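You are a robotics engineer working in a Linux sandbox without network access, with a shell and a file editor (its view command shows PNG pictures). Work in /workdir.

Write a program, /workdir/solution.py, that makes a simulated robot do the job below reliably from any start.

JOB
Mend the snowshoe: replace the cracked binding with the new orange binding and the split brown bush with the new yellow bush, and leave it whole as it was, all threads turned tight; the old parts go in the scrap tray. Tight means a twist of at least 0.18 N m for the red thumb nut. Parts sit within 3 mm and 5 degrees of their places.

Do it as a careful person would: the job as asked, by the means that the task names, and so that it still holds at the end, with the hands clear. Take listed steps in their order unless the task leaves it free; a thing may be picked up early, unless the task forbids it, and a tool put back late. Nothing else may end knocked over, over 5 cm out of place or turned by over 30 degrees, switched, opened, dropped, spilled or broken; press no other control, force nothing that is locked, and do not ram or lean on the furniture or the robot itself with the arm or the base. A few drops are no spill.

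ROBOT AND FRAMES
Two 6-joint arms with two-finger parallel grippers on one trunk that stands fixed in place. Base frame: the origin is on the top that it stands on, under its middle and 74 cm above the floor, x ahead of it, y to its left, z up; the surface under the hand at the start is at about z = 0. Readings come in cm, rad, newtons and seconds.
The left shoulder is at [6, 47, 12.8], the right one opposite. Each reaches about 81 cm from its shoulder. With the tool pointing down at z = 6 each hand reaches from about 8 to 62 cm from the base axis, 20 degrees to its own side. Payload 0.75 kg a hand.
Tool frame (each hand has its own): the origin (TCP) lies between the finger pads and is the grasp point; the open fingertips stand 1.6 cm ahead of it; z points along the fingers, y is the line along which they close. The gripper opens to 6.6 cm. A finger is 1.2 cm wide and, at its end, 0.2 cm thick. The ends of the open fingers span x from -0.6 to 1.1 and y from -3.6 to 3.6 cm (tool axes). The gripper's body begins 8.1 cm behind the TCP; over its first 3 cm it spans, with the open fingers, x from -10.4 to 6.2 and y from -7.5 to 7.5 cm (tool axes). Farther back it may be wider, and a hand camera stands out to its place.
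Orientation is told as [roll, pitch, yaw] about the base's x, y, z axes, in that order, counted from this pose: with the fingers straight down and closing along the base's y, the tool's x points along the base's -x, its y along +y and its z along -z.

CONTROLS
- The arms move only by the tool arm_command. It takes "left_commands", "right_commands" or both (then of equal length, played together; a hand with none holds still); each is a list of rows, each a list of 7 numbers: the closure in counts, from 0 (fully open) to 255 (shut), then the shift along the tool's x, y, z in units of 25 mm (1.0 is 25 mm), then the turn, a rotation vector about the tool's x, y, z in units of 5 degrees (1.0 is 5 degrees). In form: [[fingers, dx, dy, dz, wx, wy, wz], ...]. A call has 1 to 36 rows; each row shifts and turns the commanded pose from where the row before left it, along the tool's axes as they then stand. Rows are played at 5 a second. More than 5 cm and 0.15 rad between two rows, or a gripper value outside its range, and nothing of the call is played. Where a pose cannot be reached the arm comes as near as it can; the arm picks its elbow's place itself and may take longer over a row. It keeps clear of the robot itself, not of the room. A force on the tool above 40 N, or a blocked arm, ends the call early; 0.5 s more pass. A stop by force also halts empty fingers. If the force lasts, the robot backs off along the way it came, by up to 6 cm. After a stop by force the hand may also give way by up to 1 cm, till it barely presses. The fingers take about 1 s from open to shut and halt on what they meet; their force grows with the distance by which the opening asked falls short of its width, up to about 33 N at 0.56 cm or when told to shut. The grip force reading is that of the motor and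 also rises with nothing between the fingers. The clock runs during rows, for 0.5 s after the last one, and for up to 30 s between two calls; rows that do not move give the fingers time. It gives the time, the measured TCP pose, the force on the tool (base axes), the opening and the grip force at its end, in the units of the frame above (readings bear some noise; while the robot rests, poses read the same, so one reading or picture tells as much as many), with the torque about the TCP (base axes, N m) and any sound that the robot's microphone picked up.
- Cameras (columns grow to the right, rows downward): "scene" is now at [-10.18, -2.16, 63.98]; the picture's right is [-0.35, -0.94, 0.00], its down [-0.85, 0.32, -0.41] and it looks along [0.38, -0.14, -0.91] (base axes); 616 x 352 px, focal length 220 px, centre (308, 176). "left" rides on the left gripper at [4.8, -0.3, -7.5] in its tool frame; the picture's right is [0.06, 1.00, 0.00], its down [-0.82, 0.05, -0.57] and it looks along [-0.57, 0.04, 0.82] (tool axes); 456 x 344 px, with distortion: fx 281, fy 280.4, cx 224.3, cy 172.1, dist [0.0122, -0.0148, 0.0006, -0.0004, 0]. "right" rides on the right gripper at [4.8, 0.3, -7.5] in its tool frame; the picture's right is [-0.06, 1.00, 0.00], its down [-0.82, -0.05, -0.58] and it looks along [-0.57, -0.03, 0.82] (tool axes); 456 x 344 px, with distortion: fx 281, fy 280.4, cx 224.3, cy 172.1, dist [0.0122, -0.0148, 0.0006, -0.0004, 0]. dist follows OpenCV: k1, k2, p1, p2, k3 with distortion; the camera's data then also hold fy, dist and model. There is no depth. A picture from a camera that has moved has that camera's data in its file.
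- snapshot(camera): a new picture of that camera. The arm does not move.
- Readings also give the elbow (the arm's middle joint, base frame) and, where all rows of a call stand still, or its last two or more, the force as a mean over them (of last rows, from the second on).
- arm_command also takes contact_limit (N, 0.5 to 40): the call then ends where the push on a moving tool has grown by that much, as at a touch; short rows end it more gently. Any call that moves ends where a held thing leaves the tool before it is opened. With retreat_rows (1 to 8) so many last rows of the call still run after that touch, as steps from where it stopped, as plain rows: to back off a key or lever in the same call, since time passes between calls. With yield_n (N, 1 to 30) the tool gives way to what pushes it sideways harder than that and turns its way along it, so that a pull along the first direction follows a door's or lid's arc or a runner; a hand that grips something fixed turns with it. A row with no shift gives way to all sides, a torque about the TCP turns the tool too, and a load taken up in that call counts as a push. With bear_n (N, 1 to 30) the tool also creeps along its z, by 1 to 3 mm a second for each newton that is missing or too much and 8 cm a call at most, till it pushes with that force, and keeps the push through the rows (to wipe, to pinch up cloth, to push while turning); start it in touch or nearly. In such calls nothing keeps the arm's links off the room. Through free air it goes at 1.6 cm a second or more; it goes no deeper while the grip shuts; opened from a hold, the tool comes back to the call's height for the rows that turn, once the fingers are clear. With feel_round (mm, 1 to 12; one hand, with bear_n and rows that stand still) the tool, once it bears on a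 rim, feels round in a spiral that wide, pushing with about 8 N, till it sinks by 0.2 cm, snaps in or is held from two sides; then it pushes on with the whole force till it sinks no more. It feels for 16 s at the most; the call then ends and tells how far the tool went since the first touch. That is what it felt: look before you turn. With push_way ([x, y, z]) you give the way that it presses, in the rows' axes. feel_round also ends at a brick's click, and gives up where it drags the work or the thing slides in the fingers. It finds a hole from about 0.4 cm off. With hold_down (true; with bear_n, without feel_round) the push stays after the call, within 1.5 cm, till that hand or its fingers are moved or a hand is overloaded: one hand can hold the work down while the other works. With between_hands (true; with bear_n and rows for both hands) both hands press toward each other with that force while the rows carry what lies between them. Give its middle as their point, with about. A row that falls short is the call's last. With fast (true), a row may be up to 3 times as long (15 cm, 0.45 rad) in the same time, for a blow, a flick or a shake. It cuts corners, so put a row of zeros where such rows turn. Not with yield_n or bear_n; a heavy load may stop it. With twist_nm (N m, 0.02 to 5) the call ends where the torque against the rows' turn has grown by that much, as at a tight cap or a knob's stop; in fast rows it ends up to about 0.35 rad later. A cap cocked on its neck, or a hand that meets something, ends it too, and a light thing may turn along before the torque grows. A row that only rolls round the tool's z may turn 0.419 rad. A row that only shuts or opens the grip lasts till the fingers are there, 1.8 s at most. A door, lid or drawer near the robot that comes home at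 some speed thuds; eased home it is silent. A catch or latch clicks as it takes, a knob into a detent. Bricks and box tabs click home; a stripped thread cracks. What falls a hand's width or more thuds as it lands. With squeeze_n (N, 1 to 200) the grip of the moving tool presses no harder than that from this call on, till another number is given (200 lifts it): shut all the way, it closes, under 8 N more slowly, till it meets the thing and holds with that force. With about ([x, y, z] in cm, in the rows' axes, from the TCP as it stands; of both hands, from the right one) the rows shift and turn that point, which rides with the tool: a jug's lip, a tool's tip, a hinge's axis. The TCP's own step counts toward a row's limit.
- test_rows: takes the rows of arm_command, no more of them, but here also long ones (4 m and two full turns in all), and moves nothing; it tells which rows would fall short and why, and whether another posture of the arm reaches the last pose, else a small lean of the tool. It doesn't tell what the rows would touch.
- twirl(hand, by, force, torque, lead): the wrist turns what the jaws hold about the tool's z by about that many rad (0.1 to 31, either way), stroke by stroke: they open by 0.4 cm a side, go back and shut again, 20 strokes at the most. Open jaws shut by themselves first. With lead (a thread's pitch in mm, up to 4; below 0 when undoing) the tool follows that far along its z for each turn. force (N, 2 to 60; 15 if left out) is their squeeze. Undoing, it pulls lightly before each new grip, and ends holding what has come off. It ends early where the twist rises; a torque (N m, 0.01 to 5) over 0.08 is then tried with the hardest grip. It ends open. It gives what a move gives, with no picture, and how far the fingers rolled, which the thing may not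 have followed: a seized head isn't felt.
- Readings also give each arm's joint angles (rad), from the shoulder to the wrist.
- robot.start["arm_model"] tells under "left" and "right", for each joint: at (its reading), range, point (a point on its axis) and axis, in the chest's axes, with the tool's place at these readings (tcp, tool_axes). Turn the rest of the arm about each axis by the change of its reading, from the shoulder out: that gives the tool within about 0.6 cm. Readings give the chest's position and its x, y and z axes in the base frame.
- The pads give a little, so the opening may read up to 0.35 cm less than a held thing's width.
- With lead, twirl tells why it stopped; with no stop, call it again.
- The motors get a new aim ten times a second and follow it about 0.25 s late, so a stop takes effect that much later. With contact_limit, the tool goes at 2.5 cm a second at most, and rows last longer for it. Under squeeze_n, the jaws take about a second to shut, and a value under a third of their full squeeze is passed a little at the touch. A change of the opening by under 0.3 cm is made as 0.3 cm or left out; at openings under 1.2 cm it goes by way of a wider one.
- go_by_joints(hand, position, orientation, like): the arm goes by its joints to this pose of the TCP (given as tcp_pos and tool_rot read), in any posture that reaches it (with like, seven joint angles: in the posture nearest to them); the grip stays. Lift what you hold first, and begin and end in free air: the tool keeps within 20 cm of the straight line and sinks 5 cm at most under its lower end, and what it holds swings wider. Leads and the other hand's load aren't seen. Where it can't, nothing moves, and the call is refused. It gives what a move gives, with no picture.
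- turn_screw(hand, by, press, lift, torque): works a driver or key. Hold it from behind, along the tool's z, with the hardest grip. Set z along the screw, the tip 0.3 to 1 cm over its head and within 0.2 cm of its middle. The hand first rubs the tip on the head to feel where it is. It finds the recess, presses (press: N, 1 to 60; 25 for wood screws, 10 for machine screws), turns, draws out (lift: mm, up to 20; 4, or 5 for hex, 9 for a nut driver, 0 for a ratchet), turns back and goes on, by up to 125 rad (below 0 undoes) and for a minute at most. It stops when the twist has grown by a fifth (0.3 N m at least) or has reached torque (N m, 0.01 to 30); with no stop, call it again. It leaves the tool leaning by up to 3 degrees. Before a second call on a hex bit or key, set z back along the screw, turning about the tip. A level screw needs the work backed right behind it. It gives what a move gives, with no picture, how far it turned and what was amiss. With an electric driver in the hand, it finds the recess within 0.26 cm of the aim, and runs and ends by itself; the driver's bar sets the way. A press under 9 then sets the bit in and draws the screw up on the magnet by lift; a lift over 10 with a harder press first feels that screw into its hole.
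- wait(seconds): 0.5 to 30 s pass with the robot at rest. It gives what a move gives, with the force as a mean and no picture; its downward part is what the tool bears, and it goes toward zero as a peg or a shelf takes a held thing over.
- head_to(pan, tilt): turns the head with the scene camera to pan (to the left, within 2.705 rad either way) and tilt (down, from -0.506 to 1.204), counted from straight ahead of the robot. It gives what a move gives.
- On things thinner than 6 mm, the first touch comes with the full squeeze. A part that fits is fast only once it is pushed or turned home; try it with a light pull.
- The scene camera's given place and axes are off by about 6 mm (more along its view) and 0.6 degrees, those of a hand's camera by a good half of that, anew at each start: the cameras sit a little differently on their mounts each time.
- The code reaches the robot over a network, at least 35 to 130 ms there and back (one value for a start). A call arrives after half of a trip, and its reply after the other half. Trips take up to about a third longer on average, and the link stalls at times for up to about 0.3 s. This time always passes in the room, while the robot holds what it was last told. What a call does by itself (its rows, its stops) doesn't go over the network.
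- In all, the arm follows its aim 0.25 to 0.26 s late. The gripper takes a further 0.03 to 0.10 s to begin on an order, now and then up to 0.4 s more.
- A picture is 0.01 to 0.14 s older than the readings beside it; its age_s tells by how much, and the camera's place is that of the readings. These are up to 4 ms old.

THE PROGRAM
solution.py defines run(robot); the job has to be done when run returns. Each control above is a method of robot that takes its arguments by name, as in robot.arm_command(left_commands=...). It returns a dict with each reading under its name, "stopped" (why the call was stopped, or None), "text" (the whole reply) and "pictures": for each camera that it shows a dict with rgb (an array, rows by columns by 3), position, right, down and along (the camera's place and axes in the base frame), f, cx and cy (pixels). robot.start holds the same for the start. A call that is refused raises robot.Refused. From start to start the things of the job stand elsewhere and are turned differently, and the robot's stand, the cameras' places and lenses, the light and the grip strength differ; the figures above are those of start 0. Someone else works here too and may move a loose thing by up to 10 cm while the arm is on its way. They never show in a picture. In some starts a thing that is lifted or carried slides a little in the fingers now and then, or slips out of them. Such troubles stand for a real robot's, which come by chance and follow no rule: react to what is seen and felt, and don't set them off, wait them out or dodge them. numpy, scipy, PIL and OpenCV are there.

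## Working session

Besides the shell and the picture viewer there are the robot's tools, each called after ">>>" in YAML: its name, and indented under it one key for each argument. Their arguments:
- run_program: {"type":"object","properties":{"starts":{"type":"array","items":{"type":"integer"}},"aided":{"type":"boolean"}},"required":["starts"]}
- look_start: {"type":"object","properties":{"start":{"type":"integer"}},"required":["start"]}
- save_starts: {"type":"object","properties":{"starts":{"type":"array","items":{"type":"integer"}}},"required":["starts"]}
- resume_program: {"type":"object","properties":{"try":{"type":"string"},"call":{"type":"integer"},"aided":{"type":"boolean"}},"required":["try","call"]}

Start 0 reads:
time_s: 0.0
left_tcp_pos: [34.5, 8.25, 22.32]
left_tool_rot: [0.011, 0.007, -0.002]
left_contact_force: [0.7, -0.4, 0.0]
left_ft_torque: [0.03, 0.0, 0.0]
left_finger_gap: 6.6
left_finger_force: 0.1
left_joint angles: [0.937, 0.468, 0.0, 0.922, 0.0, 1.766, 0.935]
left_elbow: [17.2, 31.81, 36.91]
right_tcp_pos: [31.23, -27.78, 29.06]
right_tool_rot: [-0.003, 0.009, 0.0]
right_contact_force: [0.5, 0.5, -0.3]
right_ft_torque: [-0.02, -0.05, 0.02]
right_finger_gap: 6.6
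right_finger_force: 0.1
right_joint angles: [0.649, -0.115, 0.0, 1.494, 0.003, 1.773, 0.648]
right_elbow: [7.99, -45.5, 43.29]
chest position: [-0.0, -0.02, 12.81]
chest axes: [[1.0, -0.0002, 0.0], [0.0002, 1.0, 0.0], [0.0, 0.0, 1.0]]
head pan, tilt: [-0.356, 1.148]
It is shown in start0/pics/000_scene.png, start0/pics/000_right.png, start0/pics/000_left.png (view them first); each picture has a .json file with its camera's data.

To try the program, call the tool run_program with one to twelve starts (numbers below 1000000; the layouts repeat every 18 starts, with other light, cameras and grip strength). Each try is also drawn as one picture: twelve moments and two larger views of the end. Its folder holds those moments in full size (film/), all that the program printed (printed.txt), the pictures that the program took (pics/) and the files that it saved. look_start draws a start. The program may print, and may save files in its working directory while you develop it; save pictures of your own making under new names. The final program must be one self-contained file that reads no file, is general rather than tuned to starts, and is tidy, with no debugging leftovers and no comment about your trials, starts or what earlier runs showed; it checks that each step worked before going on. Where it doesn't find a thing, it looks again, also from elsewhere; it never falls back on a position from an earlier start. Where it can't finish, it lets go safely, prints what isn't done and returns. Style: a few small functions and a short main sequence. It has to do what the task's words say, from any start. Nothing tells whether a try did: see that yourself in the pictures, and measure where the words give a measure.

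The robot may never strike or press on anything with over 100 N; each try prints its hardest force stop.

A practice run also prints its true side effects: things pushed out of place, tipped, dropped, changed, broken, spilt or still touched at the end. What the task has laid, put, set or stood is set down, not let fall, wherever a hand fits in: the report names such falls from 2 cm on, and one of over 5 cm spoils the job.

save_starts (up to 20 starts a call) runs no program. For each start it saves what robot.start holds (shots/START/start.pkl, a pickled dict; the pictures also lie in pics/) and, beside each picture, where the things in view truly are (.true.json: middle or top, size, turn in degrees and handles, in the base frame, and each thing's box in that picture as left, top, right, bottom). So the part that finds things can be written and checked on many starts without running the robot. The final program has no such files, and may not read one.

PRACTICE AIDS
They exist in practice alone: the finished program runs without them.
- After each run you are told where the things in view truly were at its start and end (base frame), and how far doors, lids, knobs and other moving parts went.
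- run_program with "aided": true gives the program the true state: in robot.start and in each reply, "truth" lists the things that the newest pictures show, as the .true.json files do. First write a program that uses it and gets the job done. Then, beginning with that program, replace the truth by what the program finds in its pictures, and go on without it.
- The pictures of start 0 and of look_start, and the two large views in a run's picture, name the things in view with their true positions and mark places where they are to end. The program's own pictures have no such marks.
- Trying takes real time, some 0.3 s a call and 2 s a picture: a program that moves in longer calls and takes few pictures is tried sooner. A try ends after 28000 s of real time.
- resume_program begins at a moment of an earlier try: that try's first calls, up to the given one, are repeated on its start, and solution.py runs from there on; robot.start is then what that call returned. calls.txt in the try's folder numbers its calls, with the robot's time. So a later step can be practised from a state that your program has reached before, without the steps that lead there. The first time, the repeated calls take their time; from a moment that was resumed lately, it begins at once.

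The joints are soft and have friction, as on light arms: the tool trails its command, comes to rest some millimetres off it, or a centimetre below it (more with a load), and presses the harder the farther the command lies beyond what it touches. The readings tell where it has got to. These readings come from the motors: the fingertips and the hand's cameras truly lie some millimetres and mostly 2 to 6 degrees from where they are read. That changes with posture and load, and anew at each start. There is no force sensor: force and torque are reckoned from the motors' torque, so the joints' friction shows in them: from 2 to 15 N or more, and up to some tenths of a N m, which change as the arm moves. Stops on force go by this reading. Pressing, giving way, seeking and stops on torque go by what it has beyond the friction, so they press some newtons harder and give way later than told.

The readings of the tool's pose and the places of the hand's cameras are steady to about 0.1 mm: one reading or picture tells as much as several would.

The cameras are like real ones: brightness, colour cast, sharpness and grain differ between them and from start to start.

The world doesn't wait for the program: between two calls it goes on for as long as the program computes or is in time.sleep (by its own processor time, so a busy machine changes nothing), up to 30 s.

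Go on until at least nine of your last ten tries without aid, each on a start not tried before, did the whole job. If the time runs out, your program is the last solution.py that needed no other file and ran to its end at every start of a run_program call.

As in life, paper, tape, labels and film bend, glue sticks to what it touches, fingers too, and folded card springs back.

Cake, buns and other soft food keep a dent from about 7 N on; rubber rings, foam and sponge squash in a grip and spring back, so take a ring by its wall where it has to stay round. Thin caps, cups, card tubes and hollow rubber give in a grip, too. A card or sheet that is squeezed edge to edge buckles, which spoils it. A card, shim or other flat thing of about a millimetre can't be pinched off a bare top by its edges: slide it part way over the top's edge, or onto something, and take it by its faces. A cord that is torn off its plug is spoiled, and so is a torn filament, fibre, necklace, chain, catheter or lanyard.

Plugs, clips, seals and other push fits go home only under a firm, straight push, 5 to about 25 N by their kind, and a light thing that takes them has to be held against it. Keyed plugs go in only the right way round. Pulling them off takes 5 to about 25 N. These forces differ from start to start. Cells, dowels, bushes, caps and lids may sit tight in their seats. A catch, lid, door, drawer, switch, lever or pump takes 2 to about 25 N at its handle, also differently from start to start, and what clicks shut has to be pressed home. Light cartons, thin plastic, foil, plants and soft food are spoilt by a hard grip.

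```bash
cd /workdir; ls -laR . | head -50; cat start0/pics/*.json; nproc; free -g; python3 -c "import cv2, scipy, numpy; print(cv2.__version__, scipy.__version__, numpy.__version__)"; pip list 2>/dev/null
```

```text
.:
total 16
drwxr-xr-x  4 agent agent 4096 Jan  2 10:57 .
drwxr-xr-x 22 root  root  4096 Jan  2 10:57 ..
drwxr-xr-x  2 agent agent 4096 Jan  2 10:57 pics
drwxr-xr-x  3 agent agent 4096 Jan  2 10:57 start0

./pics:
total 8
drwxr-xr-x 2 agent agent 4096 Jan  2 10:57 .
drwxr-xr-x 4 agent agent 4096 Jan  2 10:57 ..

./start0:
total 12
drwxr-xr-x 3 agent agent 4096 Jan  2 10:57 .
drwxr-xr-x 4 agent agent 4096 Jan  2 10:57 ..
drwxr-xr-x 2 agent agent 4096 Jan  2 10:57 pics

./start0/pics:
total 848
drwxr-xr-x 2 agent agent   4096 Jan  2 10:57 .
drwxr-xr-x 3 agent agent   4096 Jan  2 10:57 ..
-rw-r--r-- 1 agent agent    273 Jan  1  1970 000_left.json
-rw-r--r-- 1 agent agent 220274 Jan  1  1970 000_left.png
-rw-r--r-- 1 agent agent    276 Jan  1  1970 000_right.json
-rw-r--r-- 1 agent agent 246985 Jan  1  1970 000_right.png
-rw-r--r-- 1 agent agent    197 Jan  1  1970 000_scene.json
-rw-r--r-- 1 agent agent 375822 Jan  1  1970 000_scene.png
{"position": [29.84, 7.81, 29.89], "right": [-0.0577, 0.9983, 0.0108], "down": [0.8212, 0.0413, 0.5693], "along": [0.5678, 0.0417, -0.8221], "f": 281.0, "cx": 224.3, "cy": 172.1, "fy": 280.4, "dist": [0.0122, -0.0148, 0.0006, -0.0004, 0], "model": "radial", "age_s": 0.027}{"position": [26.49, -27.41, 36.56], "right": [0.0603, 0.9981, -0.0047], "down": [0.8216, -0.0469, 0.5681], "along": [0.5668, -0.0381, -0.823], "f": 281.0, "cx": 224.3, "cy": 172.1, "fy": 280.4, "dist": [0.0122, -0.0148, 0.0006, -0.0004, 0], "model": "radial", "age_s": 0.029}{"position": [-10.18, -2.16, 63.98], "right": [-0.3484, -0.9373, 0.0], "down": [-0.8549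, 0.3178, -0.4101], "along": [0.3844, -0.1429, -0.9121], "f": 219.8, "cx": 308.0, "cy": 176.0, "age_s": 0.023}2
               total        used        free      shared  buff/cache   available
Mem:               3           0           3           0           0           3
Swap:              0           0           0
4.12.0 1.16.1 2.3.5
```

View /workdir/start0/pics/000_scene.png

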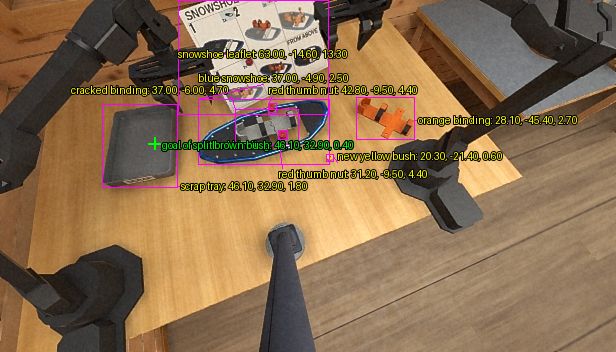

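View /workdir/start0/pics/000_right.png

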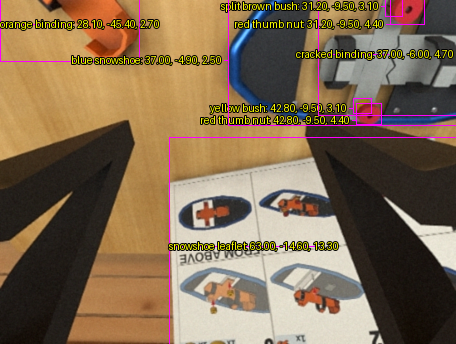

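View /workdir/start0/pics/000_left.png

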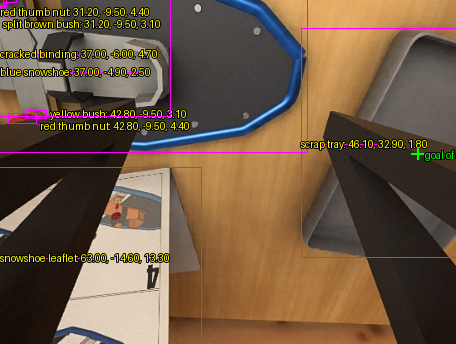

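>>> save_starts:
  starts: [0,1,2,3,4,5,6,7,8,9,10,11,12,13,14,15,16,17]

```text
shots/0: start.pkl, pics/000_scene.true.json, pics/000_right.true.json, pics/000_left.true.json
shots/1: start.pkl, pics/000_scene.true.json, pics/000_right.true.json, pics/000_left.true.json
shots/2: start.pkl, pics/000_scene.true.json, pics/000_right.true.json, pics/000_left.true.json
shots/3: start.pkl, pics/000_scene.true.json, pics/000_right.true.json, pics/000_left.true.json
shots/4: start.pkl, pics/000_scene.true.json, pics/000_right.true.json, pics/000_left.true.json
shots/5: start.pkl, pics/000_scene.true.json, pics/000_right.true.json, pics/000_left.true.json
shots/6: start.pkl, pics/000_scene.true.json, pics/000_right.true.json, pics/000_left.true.json
shots/7: start.pkl, pics/000_scene.true.json, pics/000_right.true.json, pics/000_left.true.json
shots/8: start.pkl, pics/000_scene.true.json, pics/000_right.true.json, pics/000_left.true.json
shots/9: start.pkl, pics/000_scene.true.json, pics/000_right.true.json, pics/000_left.true.json
shots/10: start.pkl, pics/000_scene.true.json, pics/000_right.true.json, pics/000_left.true.json
shots/11: start.pkl, pics/000_scene.true.json, pics/000_right.true.json, pics/000_left.true.json
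shots/12: start.pkl, pics/000_scene.true.json, pics/000_right.true.json, pics/000_left.true.json
shots/13: start.pkl, pics/000_scene.true.json, pics/000_right.true.json, pics/000_left.true.json
shots/14: start.pkl, pics/000_scene.true.json, pics/000_right.true.json, pics/000_left.true.json
shots/15: start.pkl, pics/000_scene.true.json, pics/000_right.true.json, pics/000_left.true.json
shots/16: start.pkl, pics/000_scene.true.json, pics/000_right.true.json, pics/000_left.true.json
shots/17: start.pkl, pics/000_scene.true.json, pics/000_right.true.json, pics/000_left.true.json
```

```bash
cd /workdir; ls -R shots/0; for f in shots/0/pics/*.true.json; do echo $f; cat $f; echo; done; python3 -c "
import pickle
d=pickle.load(open('shots/0/start.pkl','rb'))
for k,v in d.items():
    if k=='pictures':
        for c,p in v.items():
            print(c,{a:(b if a!='rgb' else b.shape) for a,b in p.items()})
    else: print(k,repr(v))
"
```

```text
shots/0:
pics
start.pkl

shots/0/pics:
000_left.json
000_left.png
000_left.true.json
000_right.json
000_right.png
000_right.true.json
000_scene.json
000_scene.png
000_scene.true.json
shots/0/pics/000_left.true.json
{"time_s": 0.0, "things": [{"name": "orange binding", "centre": [28.1, -45.4, 2.7], "size": [20.0, 14.2, 5.4], "yaw": -144.0, "tilt": 0, "foot_top_z": [0.0, 5.4], "handles": [[29.5, -44.4, 5.0]]}, {"name": "yellow bush", "centre": [42.8, -9.5, 3.1], "size": [2.2, 2.2, 1.2], "yaw": -90.0, "tilt": 0, "foot_top_z": [2.5, 3.7], "box": [26, 110, 46, 118]}, {"name": "new yellow bush", "centre": [20.3, -21.4, 0.6], "size": [2.2, 2.2, 1.2], "yaw": -33.0, "tilt": 0, "foot_top_z": [0.0, 1.2]}, {"name": "red thumb nut", "centre": [42.8, -9.5, 4.4], "size": [2.6, 2.6, 1.5], "yaw": -90.0, "tilt": 0, "foot_top_z": [3.7, 5.2], "box": [8, 113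, 36, 123]}, {"name": "red thumb nut", "centre": [31.2, -9.5, 4.4], "size": [2.6, 2.6, 1.5], "yaw": -90.0, "tilt": 0, "foot_top_z": [3.7, 5.2], "box": [-10, -6, 6, 6]}, {"name": "cracked binding", "centre": [37.0, -6.0, 4.7], "size": [20.0, 14.2, 5.4], "yaw": -90.0, "tilt": 0, "foot_top_z": [2.0, 7.4], "handles": [[37.0, -4.3, 7.0]], "box": [-11, -7, 170, 116]}, {"name": "split brown bush", "centre": [31.2, -9.5, 3.1], "size": [2.2, 2.2, 1.2], "yaw": -90.0, "tilt": 0, "foot_top_z": [2.5, 3.7], "box": [3, -6, 16, 2]}, {"name": "scrap tray", "top": [46.1, 32.9, 0.4], "size": [18.4, 26.4], "yaw": -98.0}, {"name": "blue snowshoe", "centre": [37.0, -4.9, 2.5], "size": [45.4, 19.6, 5.9], "yaw": -90.0, "tilt": 0, "foot_top_z": [-0.4, 5.5], "box": [-11, -7, 307, 152]}, {"name": "scrap tray", "centre": [46.1, 32.9, 1.8], "size": [19.0, 27.0, 3.5], "yaw": -98.0, "tilt": 0, "foot_top_z": [0.0, 3.5], "box": [301, 28, 459, 257]}, {"name": "snowshoe leaflet", "centre": [63.0, -14.6, 13.3], "size": [42.0, 19.3, 26.5], "yaw": -76.0, "tilt": 0, "foot_top_z": [0.0, 26.5], "box": [-12, 167, 201, 351]}]}
shots/0/pics/000_right.true.json
{"time_s": 0.0, "things": [{"name": "orange binding", "centre": [28.1, -45.4, 2.7], "size": [20.0, 14.2, 5.4], "yaw": -144.0, "tilt": 0, "foot_top_z": [0.0, 5.4], "handles": [[29.5, -44.4, 5.0]], "box": [0, -7, 139, 61]}, {"name": "yellow bush", "centre": [42.8, -9.5, 3.1], "size": [2.2, 2.2, 1.2], "yaw": -90.0, "tilt": 0, "foot_top_z": [2.5, 3.7], "box": [353, 98, 371, 113]}, {"name": "new yellow bush", "centre": [20.3, -21.4, 0.6], "size": [2.2, 2.2, 1.2], "yaw": -33.0, "tilt": 0, "foot_top_z": [0.0, 1.2]}, {"name": "red thumb nut", "centre": [42.8, -9.5, 4.4], "size": [2.6, 2.6, 1.5], "yaw": -90.0, "tilt": 0, "foot_top_z": [3.7, 5.2], "box": [356, 103, 381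, 124]}, {"name": "red thumb nut", "centre": [31.2, -9.5, 4.4], "size": [2.6, 2.6, 1.5], "yaw": -90.0, "tilt": 0, "foot_top_z": [3.7, 5.2], "box": [390, -6, 424, 24]}, {"name": "cracked binding", "centre": [37.0, -6.0, 4.7], "size": [20.0, 14.2, 5.4], "yaw": -90.0, "tilt": 0, "foot_top_z": [2.0, 7.4], "handles": [[37.0, -4.3, 7.0]], "box": [318, -7, 459, 115]}, {"name": "split brown bush", "centre": [31.2, -9.5, 3.1], "size": [2.2, 2.2, 1.2], "yaw": -90.0, "tilt": 0, "foot_top_z": [2.5, 3.7], "box": [385, -6, 402, 16]}, {"name": "scrap tray", "top": [46.1, 32.9, 0.4], "size": [18.4, 26.4], "yaw": -98.0}, {"name": "blue snowshoe", "centre": [37.0, -4.9, 2.5], "size": [45.4, 19.6, 5.9], "yaw": -90.0, "tilt": 0, "foot_top_z": [-0.4, 5.5], "box": [228, -7, 460, 125]}, {"name": "scrap tray", "centre": [46.1, 32.9, 1.8], "size": [19.0, 27.0, 3.5], "yaw": -98.0, "tilt": 0, "foot_top_z": [0.0, 3.5]}, {"name": "snowshoe leaflet", "centre": [63.0, -14.6, 13.3], "size": [42.0, 19.3, 26.5], "yaw": -76.0, "tilt": 0, "foot_top_z": [0.0, 26.5], "box": [169, 137, 460, 351]}]}
shots/0/pics/000_scene.true.json
{"time_s": 0.0, "things": [{"name": "orange binding", "centre": [28.1, -45.4, 2.7], "size": [20.0, 14.2, 5.4], "yaw": -144.0, "tilt": 0, "foot_top_z": [0.0, 5.4], "handles": [[29.5, -44.4, 5.0]], "box": [356, 97, 414, 139]}, {"name": "yellow bush", "centre": [42.8, -9.5, 3.1], "size": [2.2, 2.2, 1.2], "yaw": -90.0, "tilt": 0, "foot_top_z": [2.5, 3.7]}, {"name": "new yellow bush", "centre": [20.3, -21.4, 0.6], "size": [2.2, 2.2, 1.2], "yaw": -33.0, "tilt": 0, "foot_top_z": [0.0, 1.2], "box": [326, 154, 333, 161]}, {"name": "red thumb nut", "centre": [42.8, -9.5, 4.4], "size": [2.6, 2.6, 1.5], "yaw": -90.0, "tilt": 0, "foot_top_z": [3.7, 5.2], "box": [268, 103, 276, 112]}, {"name": "red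 thumb nut", "centre": [31.2, -9.5, 4.4], "size": [2.6, 2.6, 1.5], "yaw": -90.0, "tilt": 0, "foot_top_z": [3.7, 5.2], "box": [278, 130, 287, 139]}, {"name": "cracked binding", "centre": [37.0, -6.0, 4.7], "size": [20.0, 14.2, 5.4], "yaw": -90.0, "tilt": 0, "foot_top_z": [2.0, 7.4], "handles": [[37.0, -4.3, 7.0]], "box": [235, 109, 298, 144]}, {"name": "split brown bush", "centre": [31.2, -9.5, 3.1], "size": [2.2, 2.2, 1.2], "yaw": -90.0, "tilt": 0, "foot_top_z": [2.5, 3.7]}, {"name": "scrap tray", "top": [46.1, 32.9, 0.4], "size": [18.4, 26.4], "yaw": -98.0}, {"name": "blue snowshoe", "centre": [37.0, -4.9, 2.5], "size": [45.4, 19.6, 5.9], "yaw": -90.0, "tilt": 0, "foot_top_z": [-0.4, 5.5], "box": [198, 99, 329, 164]}, {"name": "scrap tray", "centre": [46.1, 32.9, 1.8], "size": [19.0, 27.0, 3.5], "yaw": -98.0, "tilt": 0, "foot_top_z": [0.0, 3.5], "box": [102, 104, 177, 187]}, {"name": "snowshoe leaflet", "centre": [63.0, -14.6, 13.3], "size": [42.0, 19.3, 26.5], "yaw": -76.0, "tilt": 0, "foot_top_z": [0.0, 26.5], "box": [178, 0, 328, 114]}]}
stopped None
text 'time_s: 0.0\nleft_tcp_pos: [34.5, 8.25, 22.32]\nleft_tool_rot: [0.011, 0.007, -0.002]\nleft_contact_force: [0.7, -0.4, 0.0]\nleft_ft_torque: [0.03, 0.0, 0.0]\nleft_finger_gap: 6.6\nleft_finger_force: 0.1\nleft_joint angles: [0.937, 0.468, 0.0, 0.922, 0.0, 1.766, 0.935]\nleft_elbow: [17.2, 31.81, 36.91]\nright_tcp_pos: [31.23, -27.78, 29.06]\nright_tool_rot: [-0.003, 0.009, 0.0]\nright_contact_force: [0.5, 0.5, -0.3]\nright_ft_torque: [-0.02, -0.05, 0.02]\nright_finger_gap: 6.6\nright_finger_force: 0.1\nright_joint angles: [0.649, -0.115, 0.0, 1.494, 0.003, 1.773, 0.648]\nright_elbow: [7.99, -45.5, 43.29]\nchest position: [-0.0, -0.02, 12.81]\nchest axes: [[1.0, -0.0002, 0.0], [0.0002, 1.0, 0.0], [0.0, 0.0, 1.0]]\nhead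 pan, tilt: [-0.356, 1.148]'
time_s 0.0
left_tcp_pos [34.5, 8.25, 22.32]
left_tool_rot [0.011, 0.007, -0.002]
left_contact_force [0.7, -0.4, 0.0]
left_ft_torque [0.03, 0.0, 0.0]
left_finger_gap 6.6
left_finger_force 0.1
left_joint angles [0.937, 0.468, 0.0, 0.922, 0.0, 1.766, 0.935]
left_elbow [17.2, 31.81, 36.91]
right_tcp_pos [31.23, -27.78, 29.06]
right_tool_rot [-0.003, 0.009, 0.0]
right_contact_force [0.5, 0.5, -0.3]
right_ft_torque [-0.02, -0.05, 0.02]
right_finger_gap 6.6
right_finger_force 0.1
right_joint angles [0.649, -0.115, 0.0, 1.494, 0.003, 1.773, 0.648]
right_elbow [7.99, -45.5, 43.29]
chest position [-0.0, -0.02, 12.81]
chest axes [[1.0, -0.0002, 0.0], [0.0002, 1.0, 0.0], [0.0, 0.0, 1.0]]
head pan, tilt [-0.356, 1.148]
scene {'position': array([-10.18,  -2.16,  63.98]), 'right': array([-0.3484, -0.9373,  0.    ]), 'down': array([-0.8549,  0.3178, -0.4101]), 'along': array([ 0.3844, -0.1429, -0.9121]), 'f': 219.8, 'cx': 308.0, 'cy': 176.0, 'age_s': 0.023, 'rgb': (352, 616, 3)}
right {'position': array([ 26.49, -27.41,  36.56]), 'right': array([ 0.0603,  0.9981, -0.0047]), 'down': array([ 0.8216, -0.0469,  0.5681]), 'along': array([ 0.5668, -0.0381, -0.823 ]), 'f': 281.0, 'cx': 224.3, 'cy': 172.1, 'fy': 280.4, 'dist': array([ 0.0122, -0.0148,  0.0006, -0.0004,  0.    ]), 'model': 'radial', 'age_s': 0.029, 'rgb': (344, 456, 3)}
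left {'position': array([29.84,  7.81, 29.89]), 'right': array([-0.0577,  0.9983,  0.0108]), 'down': array([0.8212, 0.0413, 0.5693]), 'along': array([ 0.5678,  0.0417, -0.8221]), 'f': 281.0, 'cx': 224.3, 'cy': 172.1, 'fy': 280.4, 'dist': array([ 0.0122, -0.0148,  0.0006, -0.0004,  0.    ]), 'model': 'radial', 'age_s': 0.027, 'rgb': (344, 456, 3)}
arm_model {'left': {'at': [0.93689, 0.4681, 0.00017, 0.92136, 0.0, 1.76592, 0.93532], 'range': [[-3.05433, 3.05433], [-1.81514, 1.22173], [0.0, 0.0], [0.03491, 3.10669], [-3.05433, 3.05433], [-1.8326, 2.19911], [-3.05433, 3.05433]], 'point': [[6.0, 47.0, -4.8], [6.0, 47.0, 0.0], [6.0, 47.0, 0.0], [17.17, 31.81, 24.09], [28.82, 15.96, 27.7], [34.64, 8.04, 29.5], [34.56, 8.15, 19.03]], 'axis': [[0.0, 0.0, -1.0], [0.8057, 0.5923, 0.0], [0.0, 0.0, 0.0], [0.8057, 0.5923, 0.0], [-0.5826, 0.7925, -0.1804], [0.8057, 0.5923, 0.0001], [0.0081, -0.0111, 0.9999]], 'slides': [False, False, False, False, False, False, False], 'tcp': [34.49, 8.26, 9.53], 'tool_axes': [[-1.0, 0.0007, 0.0073], [0.0008, 0.9999, 0.0111], [-0.0073, 0.0111, -0.9999]]}, 'right': {'at': [0.64891, -0.11554, 0.0, 1.4933, 0.00279, 1.77325, 0.64769], 'range': [[-3.05433, 3.05433], [-1.81514, 1.22173], [0.0, 0.0], [0.03491, 3.10669], [-3.05433, 3.05433], [-1.8326, 2.19911], [-3.05433, 3.05433]], 'point': [[6.0, -47.0, -4.8], [6.0, -47.0, 0.0], [6.0, -47.0, 0.0], [7.96, -45.51, 30.49], [23.6, -33.65, 34.33], [31.42, -27.72, 36.24], [31.32, -27.76, 25.77]], 'axis': [[0.0, 0.0, 1.0], [-0.6043, 0.7967, 0.0], [0.0, 0.0, 0.0], [-0.6043, 0.7967, 0.0], [0.7819, 0.5931, 0.1918], [-0.6048, 0.7964, 0.0028], [-0.0093, -0.0035, -1.0]], 'slides': [False, False, False, False, False, False, False], 'tcp': [31.24, -27.79, 16.27], 'tool_axes': [[-1.0, -0.0009, 0.0085], [-0.0009, 1.0, -0.0035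], [-0.0085, -0.0035, -1.0]]}}
```

```bash
cd /workdir; cat > montage.py <<'E'
import sys, cv2, numpy as np
def montage(files, out, cols=3, scale=1.0, labels=None):
    ims=[cv2.imread(f) if isinstance(f,str) else f for f in files]
    ims=[cv2.resize(i,None,fx=scale,fy=scale,interpolation=cv2.INTER_CUBIC) for i in ims]
    h=max(i.shape[0] for i in ims); w=max(i.shape[1] for i in ims)
    rows=(len(ims)+cols-1)//cols
    M=np.zeros((rows*h,cols*w,3),np.uint8)
    for k,i in enumerate(ims):
        i=i.copy()
        lab = labels[k] if labels else (files[k][-28:] if isinstance(files[k],str) else str(k))
        cv2.putText(i,lab,(3,12),cv2.FONT_HERSHEY_SIMPLEX,0.4,(0,255,0),1)
        M[(k//cols)*h:(k//cols)*h+i.shape[0],(k%cols)*w:(k%cols)*w+i.shape[1]]=i
    cv2.imwrite(out,M)
if __name__=="__main__":
    montage(sys.argv[4:],sys.argv[1],int(sys.argv[2]),float(sys.argv[3]))
E
mkdir -p v; python3 montage.py v/a.png 3 1 shots/{0..8}/pics/000_scene.png; python3 montage.py v/b.png 3 1 shots/{9..17}/pics/000_scene.png
python3 -c "
import json,pickle
for s in range(18):
    t=json.load(open(f'shots/{s}/pics/000_scene.true.json'))['things']
    d=pickle.load(open(f'shots/{s}/start.pkl','rb'))
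    print(s, d['left_tcp_pos'], d['right_tcp_pos'], d['head pan, tilt'], d['pictures']['scene']['position'], d['chest position'])
    for x in t:
        if 'centre' in x: print('    ',x['name'],x['centre'],x['size'],x['yaw'])
"
```

```text
0 [34.5, 8.25, 22.32] [31.23, -27.78, 29.06] [-0.356, 1.148] [-10.18  -2.16  63.98] [-0.0, -0.02, 12.81]
     orange binding [28.1, -45.4, 2.7] [20.0, 14.2, 5.4] -144.0
     yellow bush [42.8, -9.5, 3.1] [2.2, 2.2, 1.2] -90.0
     new yellow bush [20.3, -21.4, 0.6] [2.2, 2.2, 1.2] -33.0
     red thumb nut [42.8, -9.5, 4.4] [2.6, 2.6, 1.5] -90.0
     red thumb nut [31.2, -9.5, 4.4] [2.6, 2.6, 1.5] -90.0
     cracked binding [37.0, -6.0, 4.7] [20.0, 14.2, 5.4] -90.0
     split brown bush [31.2, -9.5, 3.1] [2.2, 2.2, 1.2] -90.0
     blue snowshoe [37.0, -4.9, 2.5] [45.4, 19.6, 5.9] -90.0
     scrap tray [46.1, 32.9, 1.8] [19.0, 27.0, 3.5] -98.0
     snowshoe leaflet [63.0, -14.6, 13.3] [42.0, 19.3, 26.5] -76.0
1 [39.55, 47.06, 20.38] [33.93, -45.81, 34.14] [-0.408, 0.991] [-9.27 -2.92 65.05] [-0.01, 0.01, 12.81]
     orange binding [35.9, -58.0, 2.7] [20.0, 14.2, 5.4] 6.0
     yellow bush [37.8, -19.5, 3.1] [2.2, 2.2, 1.2] -90.0
     new yellow bush [46.2, -18.1, 0.6] [2.2, 2.2, 1.2] -11.0
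     red thumb nut [37.8, -19.5, 4.4] [2.6, 2.6, 1.5] -90.0
     red thumb nut [26.2, -19.5, 4.4] [2.6, 2.6, 1.5] -90.0
     cracked binding [32.0, -16.0, 4.7] [20.0, 14.2, 5.4] -90.0
     scrap tray [33.6, 22.8, 1.8] [19.0, 27.0, 3.5] -100.0
2 [39.64, 46.92, 27.57] [36.23, -38.18, 27.95] [-0.295, 1.065] [-9.46 -1.99 64.52] [0.01, 0.0, 12.81]
     orange binding [26.5, -58.2, 2.7] [20.0, 14.2, 5.4] -52.0
     yellow bush [42.8, -19.5, 3.1] [2.2, 2.2, 1.2] -90.0
     new yellow bush [22.4, -24.6, 0.6] [2.2, 2.2, 1.2] -171.0
     red thumb nut [42.8, -19.5, 4.4] [2.6, 2.6, 1.5] -90.0
     red thumb nut [31.2, -19.5, 4.4] [2.6, 2.6, 1.5] -90.0
     cracked binding [37.0, -16.0, 4.7] [20.0, 14.2, 5.4] -90.0
     split brown bush [31.2, -19.5, 3.1] [2.2, 2.2, 1.2] -90.0
     blue snowshoe [37.0, -14.9, 2.5] [45.4, 19.6, 5.9] -90.0
     scrap tray [31.0, 22.2, 1.8] [19.0, 27.0, 3.5] -83.0
     snowshoe leaflet [63.5, -15.1, 13.3] [42.0, 19.3, 26.5] -95.0
3 [35.68, 21.83, 22.4] [39.55, -47.08, 21.93] [-0.014, 1.143] [-9.75 -0.09 64.02] [-0.0, 0.0, 12.79]
     orange binding [16.3, -28.3, 2.7] [20.0, 14.2, 5.4] 68.0
     yellow bush [37.8, 5.5, 3.1] [2.2, 2.2, 1.2] -90.0
     new yellow bush [44.9, -3.6, 0.6] [2.2, 2.2, 1.2] 21.0
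     red thumb nut [37.8, 5.5, 4.4] [2.6, 2.6, 1.5] -90.0
     red thumb nut [26.2, 5.5, 4.4] [2.6, 2.6, 1.5] -90.0
     cracked binding [32.0, 9.0, 4.7] [20.0, 14.2, 5.4] -90.0
     blue snowshoe [32.0, 10.1, 2.5] [45.4, 19.6, 5.9] -90.0
     snowshoe leaflet [60.9, 3.9, 13.3] [42.0, 19.3, 26.5] -92.0
     scrap tray [44.5, 47.5, 1.8] [19.0, 27.0, 3.5] -92.0
4 [34.17, 9.56, 25.05] [38.44, -24.13, 22.4] [0.131, 1.162] [-9.95  0.8  63.9 ] [-0.0, 0.0, 12.81]
     orange binding [37.4, -38.3, 2.7] [20.0, 14.2, 5.4] -79.0
     yellow bush [37.8, -4.5, 3.1] [2.2, 2.2, 1.2] -90.0
     new yellow bush [15.1, -24.5, 0.6] [2.2, 2.2, 1.2] 57.0
     red thumb nut [37.8, -4.5, 4.4] [2.6, 2.6, 1.5] -90.0
     red thumb nut [26.2, -4.5, 4.4] [2.6, 2.6, 1.5] -90.0
     cracked binding [32.0, -1.0, 4.7] [20.0, 14.2, 5.4] -90.0
     blue snowshoe [32.0, 0.1, 2.5] [45.4, 19.6, 5.9] -90.0
     snowshoe leaflet [57.6, 4.2, 13.3] [42.0, 19.3, 26.5] -90.0
     scrap tray [32.6, 40.2, 1.8] [19.0, 27.0, 3.5] -104.0
5 [34.62, 7.77, 22.26] [28.95, -20.37, 27.97] [-0.113, 0.937] [-8.36 -0.86 65.45] [0.01, -0.02, 12.81]
     orange binding [30.1, -40.8, 2.7] [20.0, 14.2, 5.4] 22.0
     yellow bush [42.8, -9.5, 3.1] [2.2, 2.2, 1.2] -90.0
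     new yellow bush [20.1, -9.9, 0.6] [2.2, 2.2, 1.2] -170.0
     red thumb nut [42.8, -9.5, 4.4] [2.6, 2.6, 1.5] -90.0
     red thumb nut [31.2, -9.5, 4.4] [2.6, 2.6, 1.5] -90.0
     cracked binding [37.0, -6.0, 4.7] [20.0, 14.2, 5.4] -90.0
     split brown bush [31.2, -9.5, 3.1] [2.2, 2.2, 1.2] -90.0
     blue snowshoe [37.0, -4.9, 2.5] [45.4, 19.6, 5.9] -90.0
     scrap tray [36.1, 32.3, 1.8] [19.0, 27.0, 3.5] -82.0
     snowshoe leaflet [65.7, 5.8, 13.3] [42.0, 19.3, 26.5] -93.0
6 [39.56, 46.97, 20.38] [31.45, -33.15, 32.27] [-0.271, 0.939] [-8.6  -2.06 65.44] [-0.01, 0.0, 12.81]
     orange binding [40.2, -52.9, 2.7] [20.0, 14.2, 5.4] 40.0
     yellow bush [42.8, -19.5, 3.1] [2.2, 2.2, 1.2] -90.0
     new yellow bush [11.0, -30.5, 0.6] [2.2, 2.2, 1.2] -154.0
     red thumb nut [42.8, -19.5, 4.4] [2.6, 2.6, 1.5] -90.0
     red thumb nut [31.2, -19.5, 4.4] [2.6, 2.6, 1.5] -90.0
     cracked binding [37.0, -16.0, 4.7] [20.0, 14.2, 5.4] -90.0
     split brown bush [31.2, -19.5, 3.1] [2.2, 2.2, 1.2] -90.0
     scrap tray [33.6, 22.6, 1.8] [19.0, 27.0, 3.5] -94.0
     blue snowshoe [37.0, -14.9, 2.5] [45.4, 19.6, 5.9] -90.0
7 [36.74, 20.14, 22.42] [33.85, -10.41, 22.33] [0.079, 0.929] [-8.29  0.6  65.52] [-0.01, -0.0, 12.81]
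     orange binding [40.0, -33.0, 2.7] [20.0, 14.2, 5.4] 41.0
     yellow bush [42.8, 0.5, 3.1] [2.2, 2.2, 1.2] -90.0
     new yellow bush [14.4, -13.7, 0.6] [2.2, 2.2, 1.2] -123.0
     red thumb nut [42.8, 0.5, 4.4] [2.6, 2.6, 1.5] -90.0
     red thumb nut [31.2, 0.5, 4.4] [2.6, 2.6, 1.5] -90.0
     cracked binding [37.0, 4.0, 4.7] [20.0, 14.2, 5.4] -90.0
     split brown bush [31.2, 0.5, 3.1] [2.2, 2.2, 1.2] -90.0
     blue snowshoe [37.0, 5.1, 2.5] [45.4, 19.6, 5.9] -90.0
     scrap tray [33.2, 39.0, 1.8] [19.0, 27.0, 3.5] -89.0
     snowshoe leaflet [66.9, 2.9, 13.3] [42.0, 19.3, 26.5] -94.0
8 [39.54, 47.06, 20.41] [31.42, -27.74, 30.72] [-0.187, 0.953] [-8.54 -1.41 65.34] [-0.0, -0.02, 12.79]
     orange binding [28.2, -47.7, 2.7] [20.0, 14.2, 5.4] -71.0
     yellow bush [37.8, -14.5, 3.1] [2.2, 2.2, 1.2] -90.0
     new yellow bush [13.8, -14.8, 0.6] [2.2, 2.2, 1.2] 54.0
     red thumb nut [37.8, -14.5, 4.4] [2.6, 2.6, 1.5] -90.0
     red thumb nut [26.2, -14.5, 4.4] [2.6, 2.6, 1.5] -90.0
     cracked binding [32.0, -11.0, 4.7] [20.0, 14.2, 5.4] -90.0
     scrap tray [31.8, 30.1, 1.8] [19.0, 27.0, 3.5] -97.0
     blue snowshoe [32.0, -9.9, 2.5] [45.4, 19.6, 5.9] -90.0
     snowshoe leaflet [62.0, -6.9, 13.3] [42.0, 19.3, 26.5] -86.0
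9 [29.07, 0.66, 22.28] [30.53, -35.32, 29.64] [-0.061, 0.963] [-8.49 -0.45 65.26] [-0.02, -0.01, 12.8]
     orange binding [31.0, -46.6, 2.7] [20.0, 14.2, 5.4] 175.0
     yellow bush [37.8, -14.5, 3.1] [2.2, 2.2, 1.2] -90.0
     new yellow bush [17.4, -23.7, 0.6] [2.2, 2.2, 1.2] -115.0
     red thumb nut [37.8, -14.5, 4.4] [2.6, 2.6, 1.5] -90.0
     red thumb nut [26.2, -14.5, 4.4] [2.6, 2.6, 1.5] -90.0
     cracked binding [32.0, -11.0, 4.7] [20.0, 14.2, 5.4] -90.0
     split brown bush [26.2, -14.5, 3.1] [2.2, 2.2, 1.2] -90.0
     blue snowshoe [32.0, -9.9, 2.5] [45.4, 19.6, 5.9] -90.0
     scrap tray [35.1, 28.9, 1.8] [19.0, 27.0, 3.5] -88.0
     snowshoe leaflet [64.2, -1.7, 13.3] [42.0, 19.3, 26.5] -88.0
10 [36.19, 21.0, 22.46] [32.76, -13.51, 22.33] [0.136, 1.171] [-10.03   0.82  63.84] [-0.0, 0.02, 12.79]
     orange binding [23.2, -31.9, 2.7] [20.0, 14.2, 5.4] -169.0
     yellow bush [42.8, 0.5, 3.1] [2.2, 2.2, 1.2] -90.0
     new yellow bush [16.4, -11.8, 0.6] [2.2, 2.2, 1.2] -88.0
     red thumb nut [42.8, 0.5, 4.4] [2.6, 2.6, 1.5] -90.0
     red thumb nut [31.2, 0.5, 4.4] [2.6, 2.6, 1.5] -90.0
     cracked binding [37.0, 4.0, 4.7] [20.0, 14.2, 5.4] -90.0
     split brown bush [31.2, 0.5, 3.1] [2.2, 2.2, 1.2] -90.0
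     blue snowshoe [37.0, 5.1, 2.5] [45.4, 19.6, 5.9] -90.0
     scrap tray [35.6, 43.1, 1.8] [19.0, 27.0, 3.5] -94.0
     snowshoe leaflet [65.7, 0.4, 13.3] [42.0, 19.3, 26.5] -100.0
11 [28.81, 3.76, 26.15] [28.59, -30.63, 33.28] [-0.01, 0.852] [-7.53 -0.08 65.81] [-0.01, 0.0, 12.81]
     orange binding [52.1, -43.8, 2.7] [20.0, 14.2, 5.4] 5.0
     new yellow bush [21.3, -20.2, 0.6] [2.2, 2.2, 1.2] 171.0
     red thumb nut [42.8, -14.5, 4.4] [2.6, 2.6, 1.5] -90.0
     red thumb nut [31.2, -14.5, 4.4] [2.6, 2.6, 1.5] -90.0
     cracked binding [37.0, -11.0, 4.7] [20.0, 14.2, 5.4] -90.0
     split brown bush [31.2, -14.5, 3.1] [2.2, 2.2, 1.2] -90.0
     blue snowshoe [37.0, -9.9, 2.5] [45.4, 19.6, 5.9] -90.0
     scrap tray [37.4, 26.4, 1.8] [19.0, 27.0, 3.5] -87.0
     snowshoe leaflet [66.3, -4.7, 13.3] [42.0, 19.3, 26.5] -87.0
12 [29.02, 0.49, 22.15] [28.74, -30.38, 35.01] [-0.209, 0.99] [-8.82 -1.53 65.06] [0.0, 0.0, 12.8]
     orange binding [57.1, -48.0, 2.7] [20.0, 14.2, 5.4] 61.0
     yellow bush [42.8, -14.5, 3.1] [2.2, 2.2, 1.2] -90.0
     new yellow bush [23.6, -12.6, 0.6] [2.2, 2.2, 1.2] 52.0
     red thumb nut [42.8, -14.5, 4.4] [2.6, 2.6, 1.5] -90.0
     red thumb nut [31.2, -14.5, 4.4] [2.6, 2.6, 1.5] -90.0
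     cracked binding [37.0, -11.0, 4.7] [20.0, 14.2, 5.4] -90.0
     split brown bush [31.2, -14.5, 3.1] [2.2, 2.2, 1.2] -90.0
     blue snowshoe [37.0, -9.9, 2.5] [45.4, 19.6, 5.9] -90.0
     scrap tray [34.5, 27.8, 1.8] [19.0, 27.0, 3.5] -87.0
     snowshoe leaflet [68.0, 1.9, 13.3] [42.0, 19.3, 26.5] -91.0
13 [35.32, 3.19, 22.09] [29.82, -33.77, 28.74] [0.056, 0.958] [-8.46  0.43 65.29] [-0.01, -0.02, 12.8]
     orange binding [54.0, -44.9, 2.7] [20.0, 14.2, 5.4] 4.0
     yellow bush [42.8, -14.5, 3.1] [2.2, 2.2, 1.2] -90.0
     new yellow bush [18.3, -35.0, 0.6] [2.2, 2.2, 1.2] 121.0
     red thumb nut [42.8, -14.5, 4.4] [2.6, 2.6, 1.5] -90.0
     red thumb nut [31.2, -14.5, 4.4] [2.6, 2.6, 1.5] -90.0
     cracked binding [37.0, -11.0, 4.7] [20.0, 14.2, 5.4] -90.0
     split brown bush [31.2, -14.5, 3.1] [2.2, 2.2, 1.2] -90.0
     blue snowshoe [37.0, -9.9, 2.5] [45.4, 19.6, 5.9] -90.0
     scrap tray [42.2, 29.0, 1.8] [19.0, 27.0, 3.5] -71.0
     snowshoe leaflet [68.7, -10.3, 13.3] [42.0, 19.3, 26.5] -88.0
14 [31.86, 15.49, 22.43] [33.93, -10.24, 24.87] [0.108, 1.138] [-9.75  0.67 64.05] [0.01, 0.02, 12.8]
     orange binding [25.6, -32.2, 2.7] [20.0, 14.2, 5.4] -5.0
     new yellow bush [19.4, -2.8, 0.6] [2.2, 2.2, 1.2] 76.0
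     red thumb nut [42.8, 0.5, 4.4] [2.6, 2.6, 1.5] -90.0
     red thumb nut [31.2, 0.5, 4.4] [2.6, 2.6, 1.5] -90.0
     cracked binding [37.0, 4.0, 4.7] [20.0, 14.2, 5.4] -90.0
     split brown bush [31.2, 0.5, 3.1] [2.2, 2.2, 1.2] -90.0
     blue snowshoe [37.0, 5.1, 2.5] [45.4, 19.6, 5.9] -90.0
     snowshoe leaflet [62.4, 6.0, 13.3] [42.0, 19.3, 26.5] -92.0
     scrap tray [39.3, 44.1, 1.8] [19.0, 27.0, 3.5] -102.0
15 [35.25, 4.58, 22.67] [36.85, -32.42, 26.98] [-0.024, 0.897] [-8.07 -0.19 65.77] [-0.02, -0.0, 12.8]
     orange binding [35.1, -42.3, 2.7] [20.0, 14.2, 5.4] 159.0
     yellow bush [42.8, -9.5, 3.1] [2.2, 2.2, 1.2] -90.0
     new yellow bush [14.5, -18.9, 0.6] [2.2, 2.2, 1.2] -56.0
     red thumb nut [42.8, -9.5, 4.4] [2.6, 2.6, 1.5] -90.0
     red thumb nut [31.2, -9.5, 4.4] [2.6, 2.6, 1.5] -90.0
     cracked binding [37.0, -6.0, 4.7] [20.0, 14.2, 5.4] -90.0
     split brown bush [31.2, -9.5, 3.1] [2.2, 2.2, 1.2] -90.0
     blue snowshoe [37.0, -4.9, 2.5] [45.4, 19.6, 5.9] -90.0
     snowshoe leaflet [60.9, -10.6, 13.3] [42.0, 19.3, 26.5] -90.0
     scrap tray [31.6, 29.8, 1.8] [19.0, 27.0, 3.5] -90.0
16 [39.61, 46.96, 25.34] [29.74, -39.13, 25.77] [-0.288, 1.1] [-9.69 -1.87 64.3 ] [-0.01, -0.01, 12.81]
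     orange binding [34.2, -46.2, 2.7] [20.0, 14.2, 5.4] 66.0
     yellow bush [42.8, -14.5, 3.1] [2.2, 2.2, 1.2] -90.0
     new yellow bush [19.2, -35.4, 0.6] [2.2, 2.2, 1.2] 154.0
     red thumb nut [42.8, -14.5, 4.4] [2.6, 2.6, 1.5] -90.0
     red thumb nut [31.2, -14.5, 4.4] [2.6, 2.6, 1.5] -90.0
     cracked binding [37.0, -11.0, 4.7] [20.0, 14.2, 5.4] -90.0
     scrap tray [24.5, 26.0, 1.8] [19.0, 27.0, 3.5] -89.0
     blue snowshoe [37.0, -9.9, 2.5] [45.4, 19.6, 5.9] -90.0
17 [29.02, -0.06, 22.17] [27.46, -39.95, 24.95] [-0.103, 1.096] [-9.42 -0.68 64.32] [0.01, 0.01, 12.8]
     orange binding [44.9, -52.5, 2.7] [20.0, 14.2, 5.4] -83.0
     yellow bush [37.8, -19.5, 3.1] [2.2, 2.2, 1.2] -90.0
     new yellow bush [10.8, -19.3, 0.6] [2.2, 2.2, 1.2] -137.0
     red thumb nut [37.8, -19.5, 4.4] [2.6, 2.6, 1.5] -90.0
     red thumb nut [26.2, -19.5, 4.4] [2.6, 2.6, 1.5] -90.0
     cracked binding [32.0, -16.0, 4.7] [20.0, 14.2, 5.4] -90.0
     split brown bush [26.2, -19.5, 3.1] [2.2, 2.2, 1.2] -90.0
     blue snowshoe [32.0, -14.9, 2.5] [45.4, 19.6, 5.9] -90.0
     scrap tray [35.6, 24.4, 1.8] [19.0, 27.0, 3.5] -81.0
     snowshoe leaflet [59.5, -11.3, 13.3] [42.0, 19.3, 26.5] -77.0
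```

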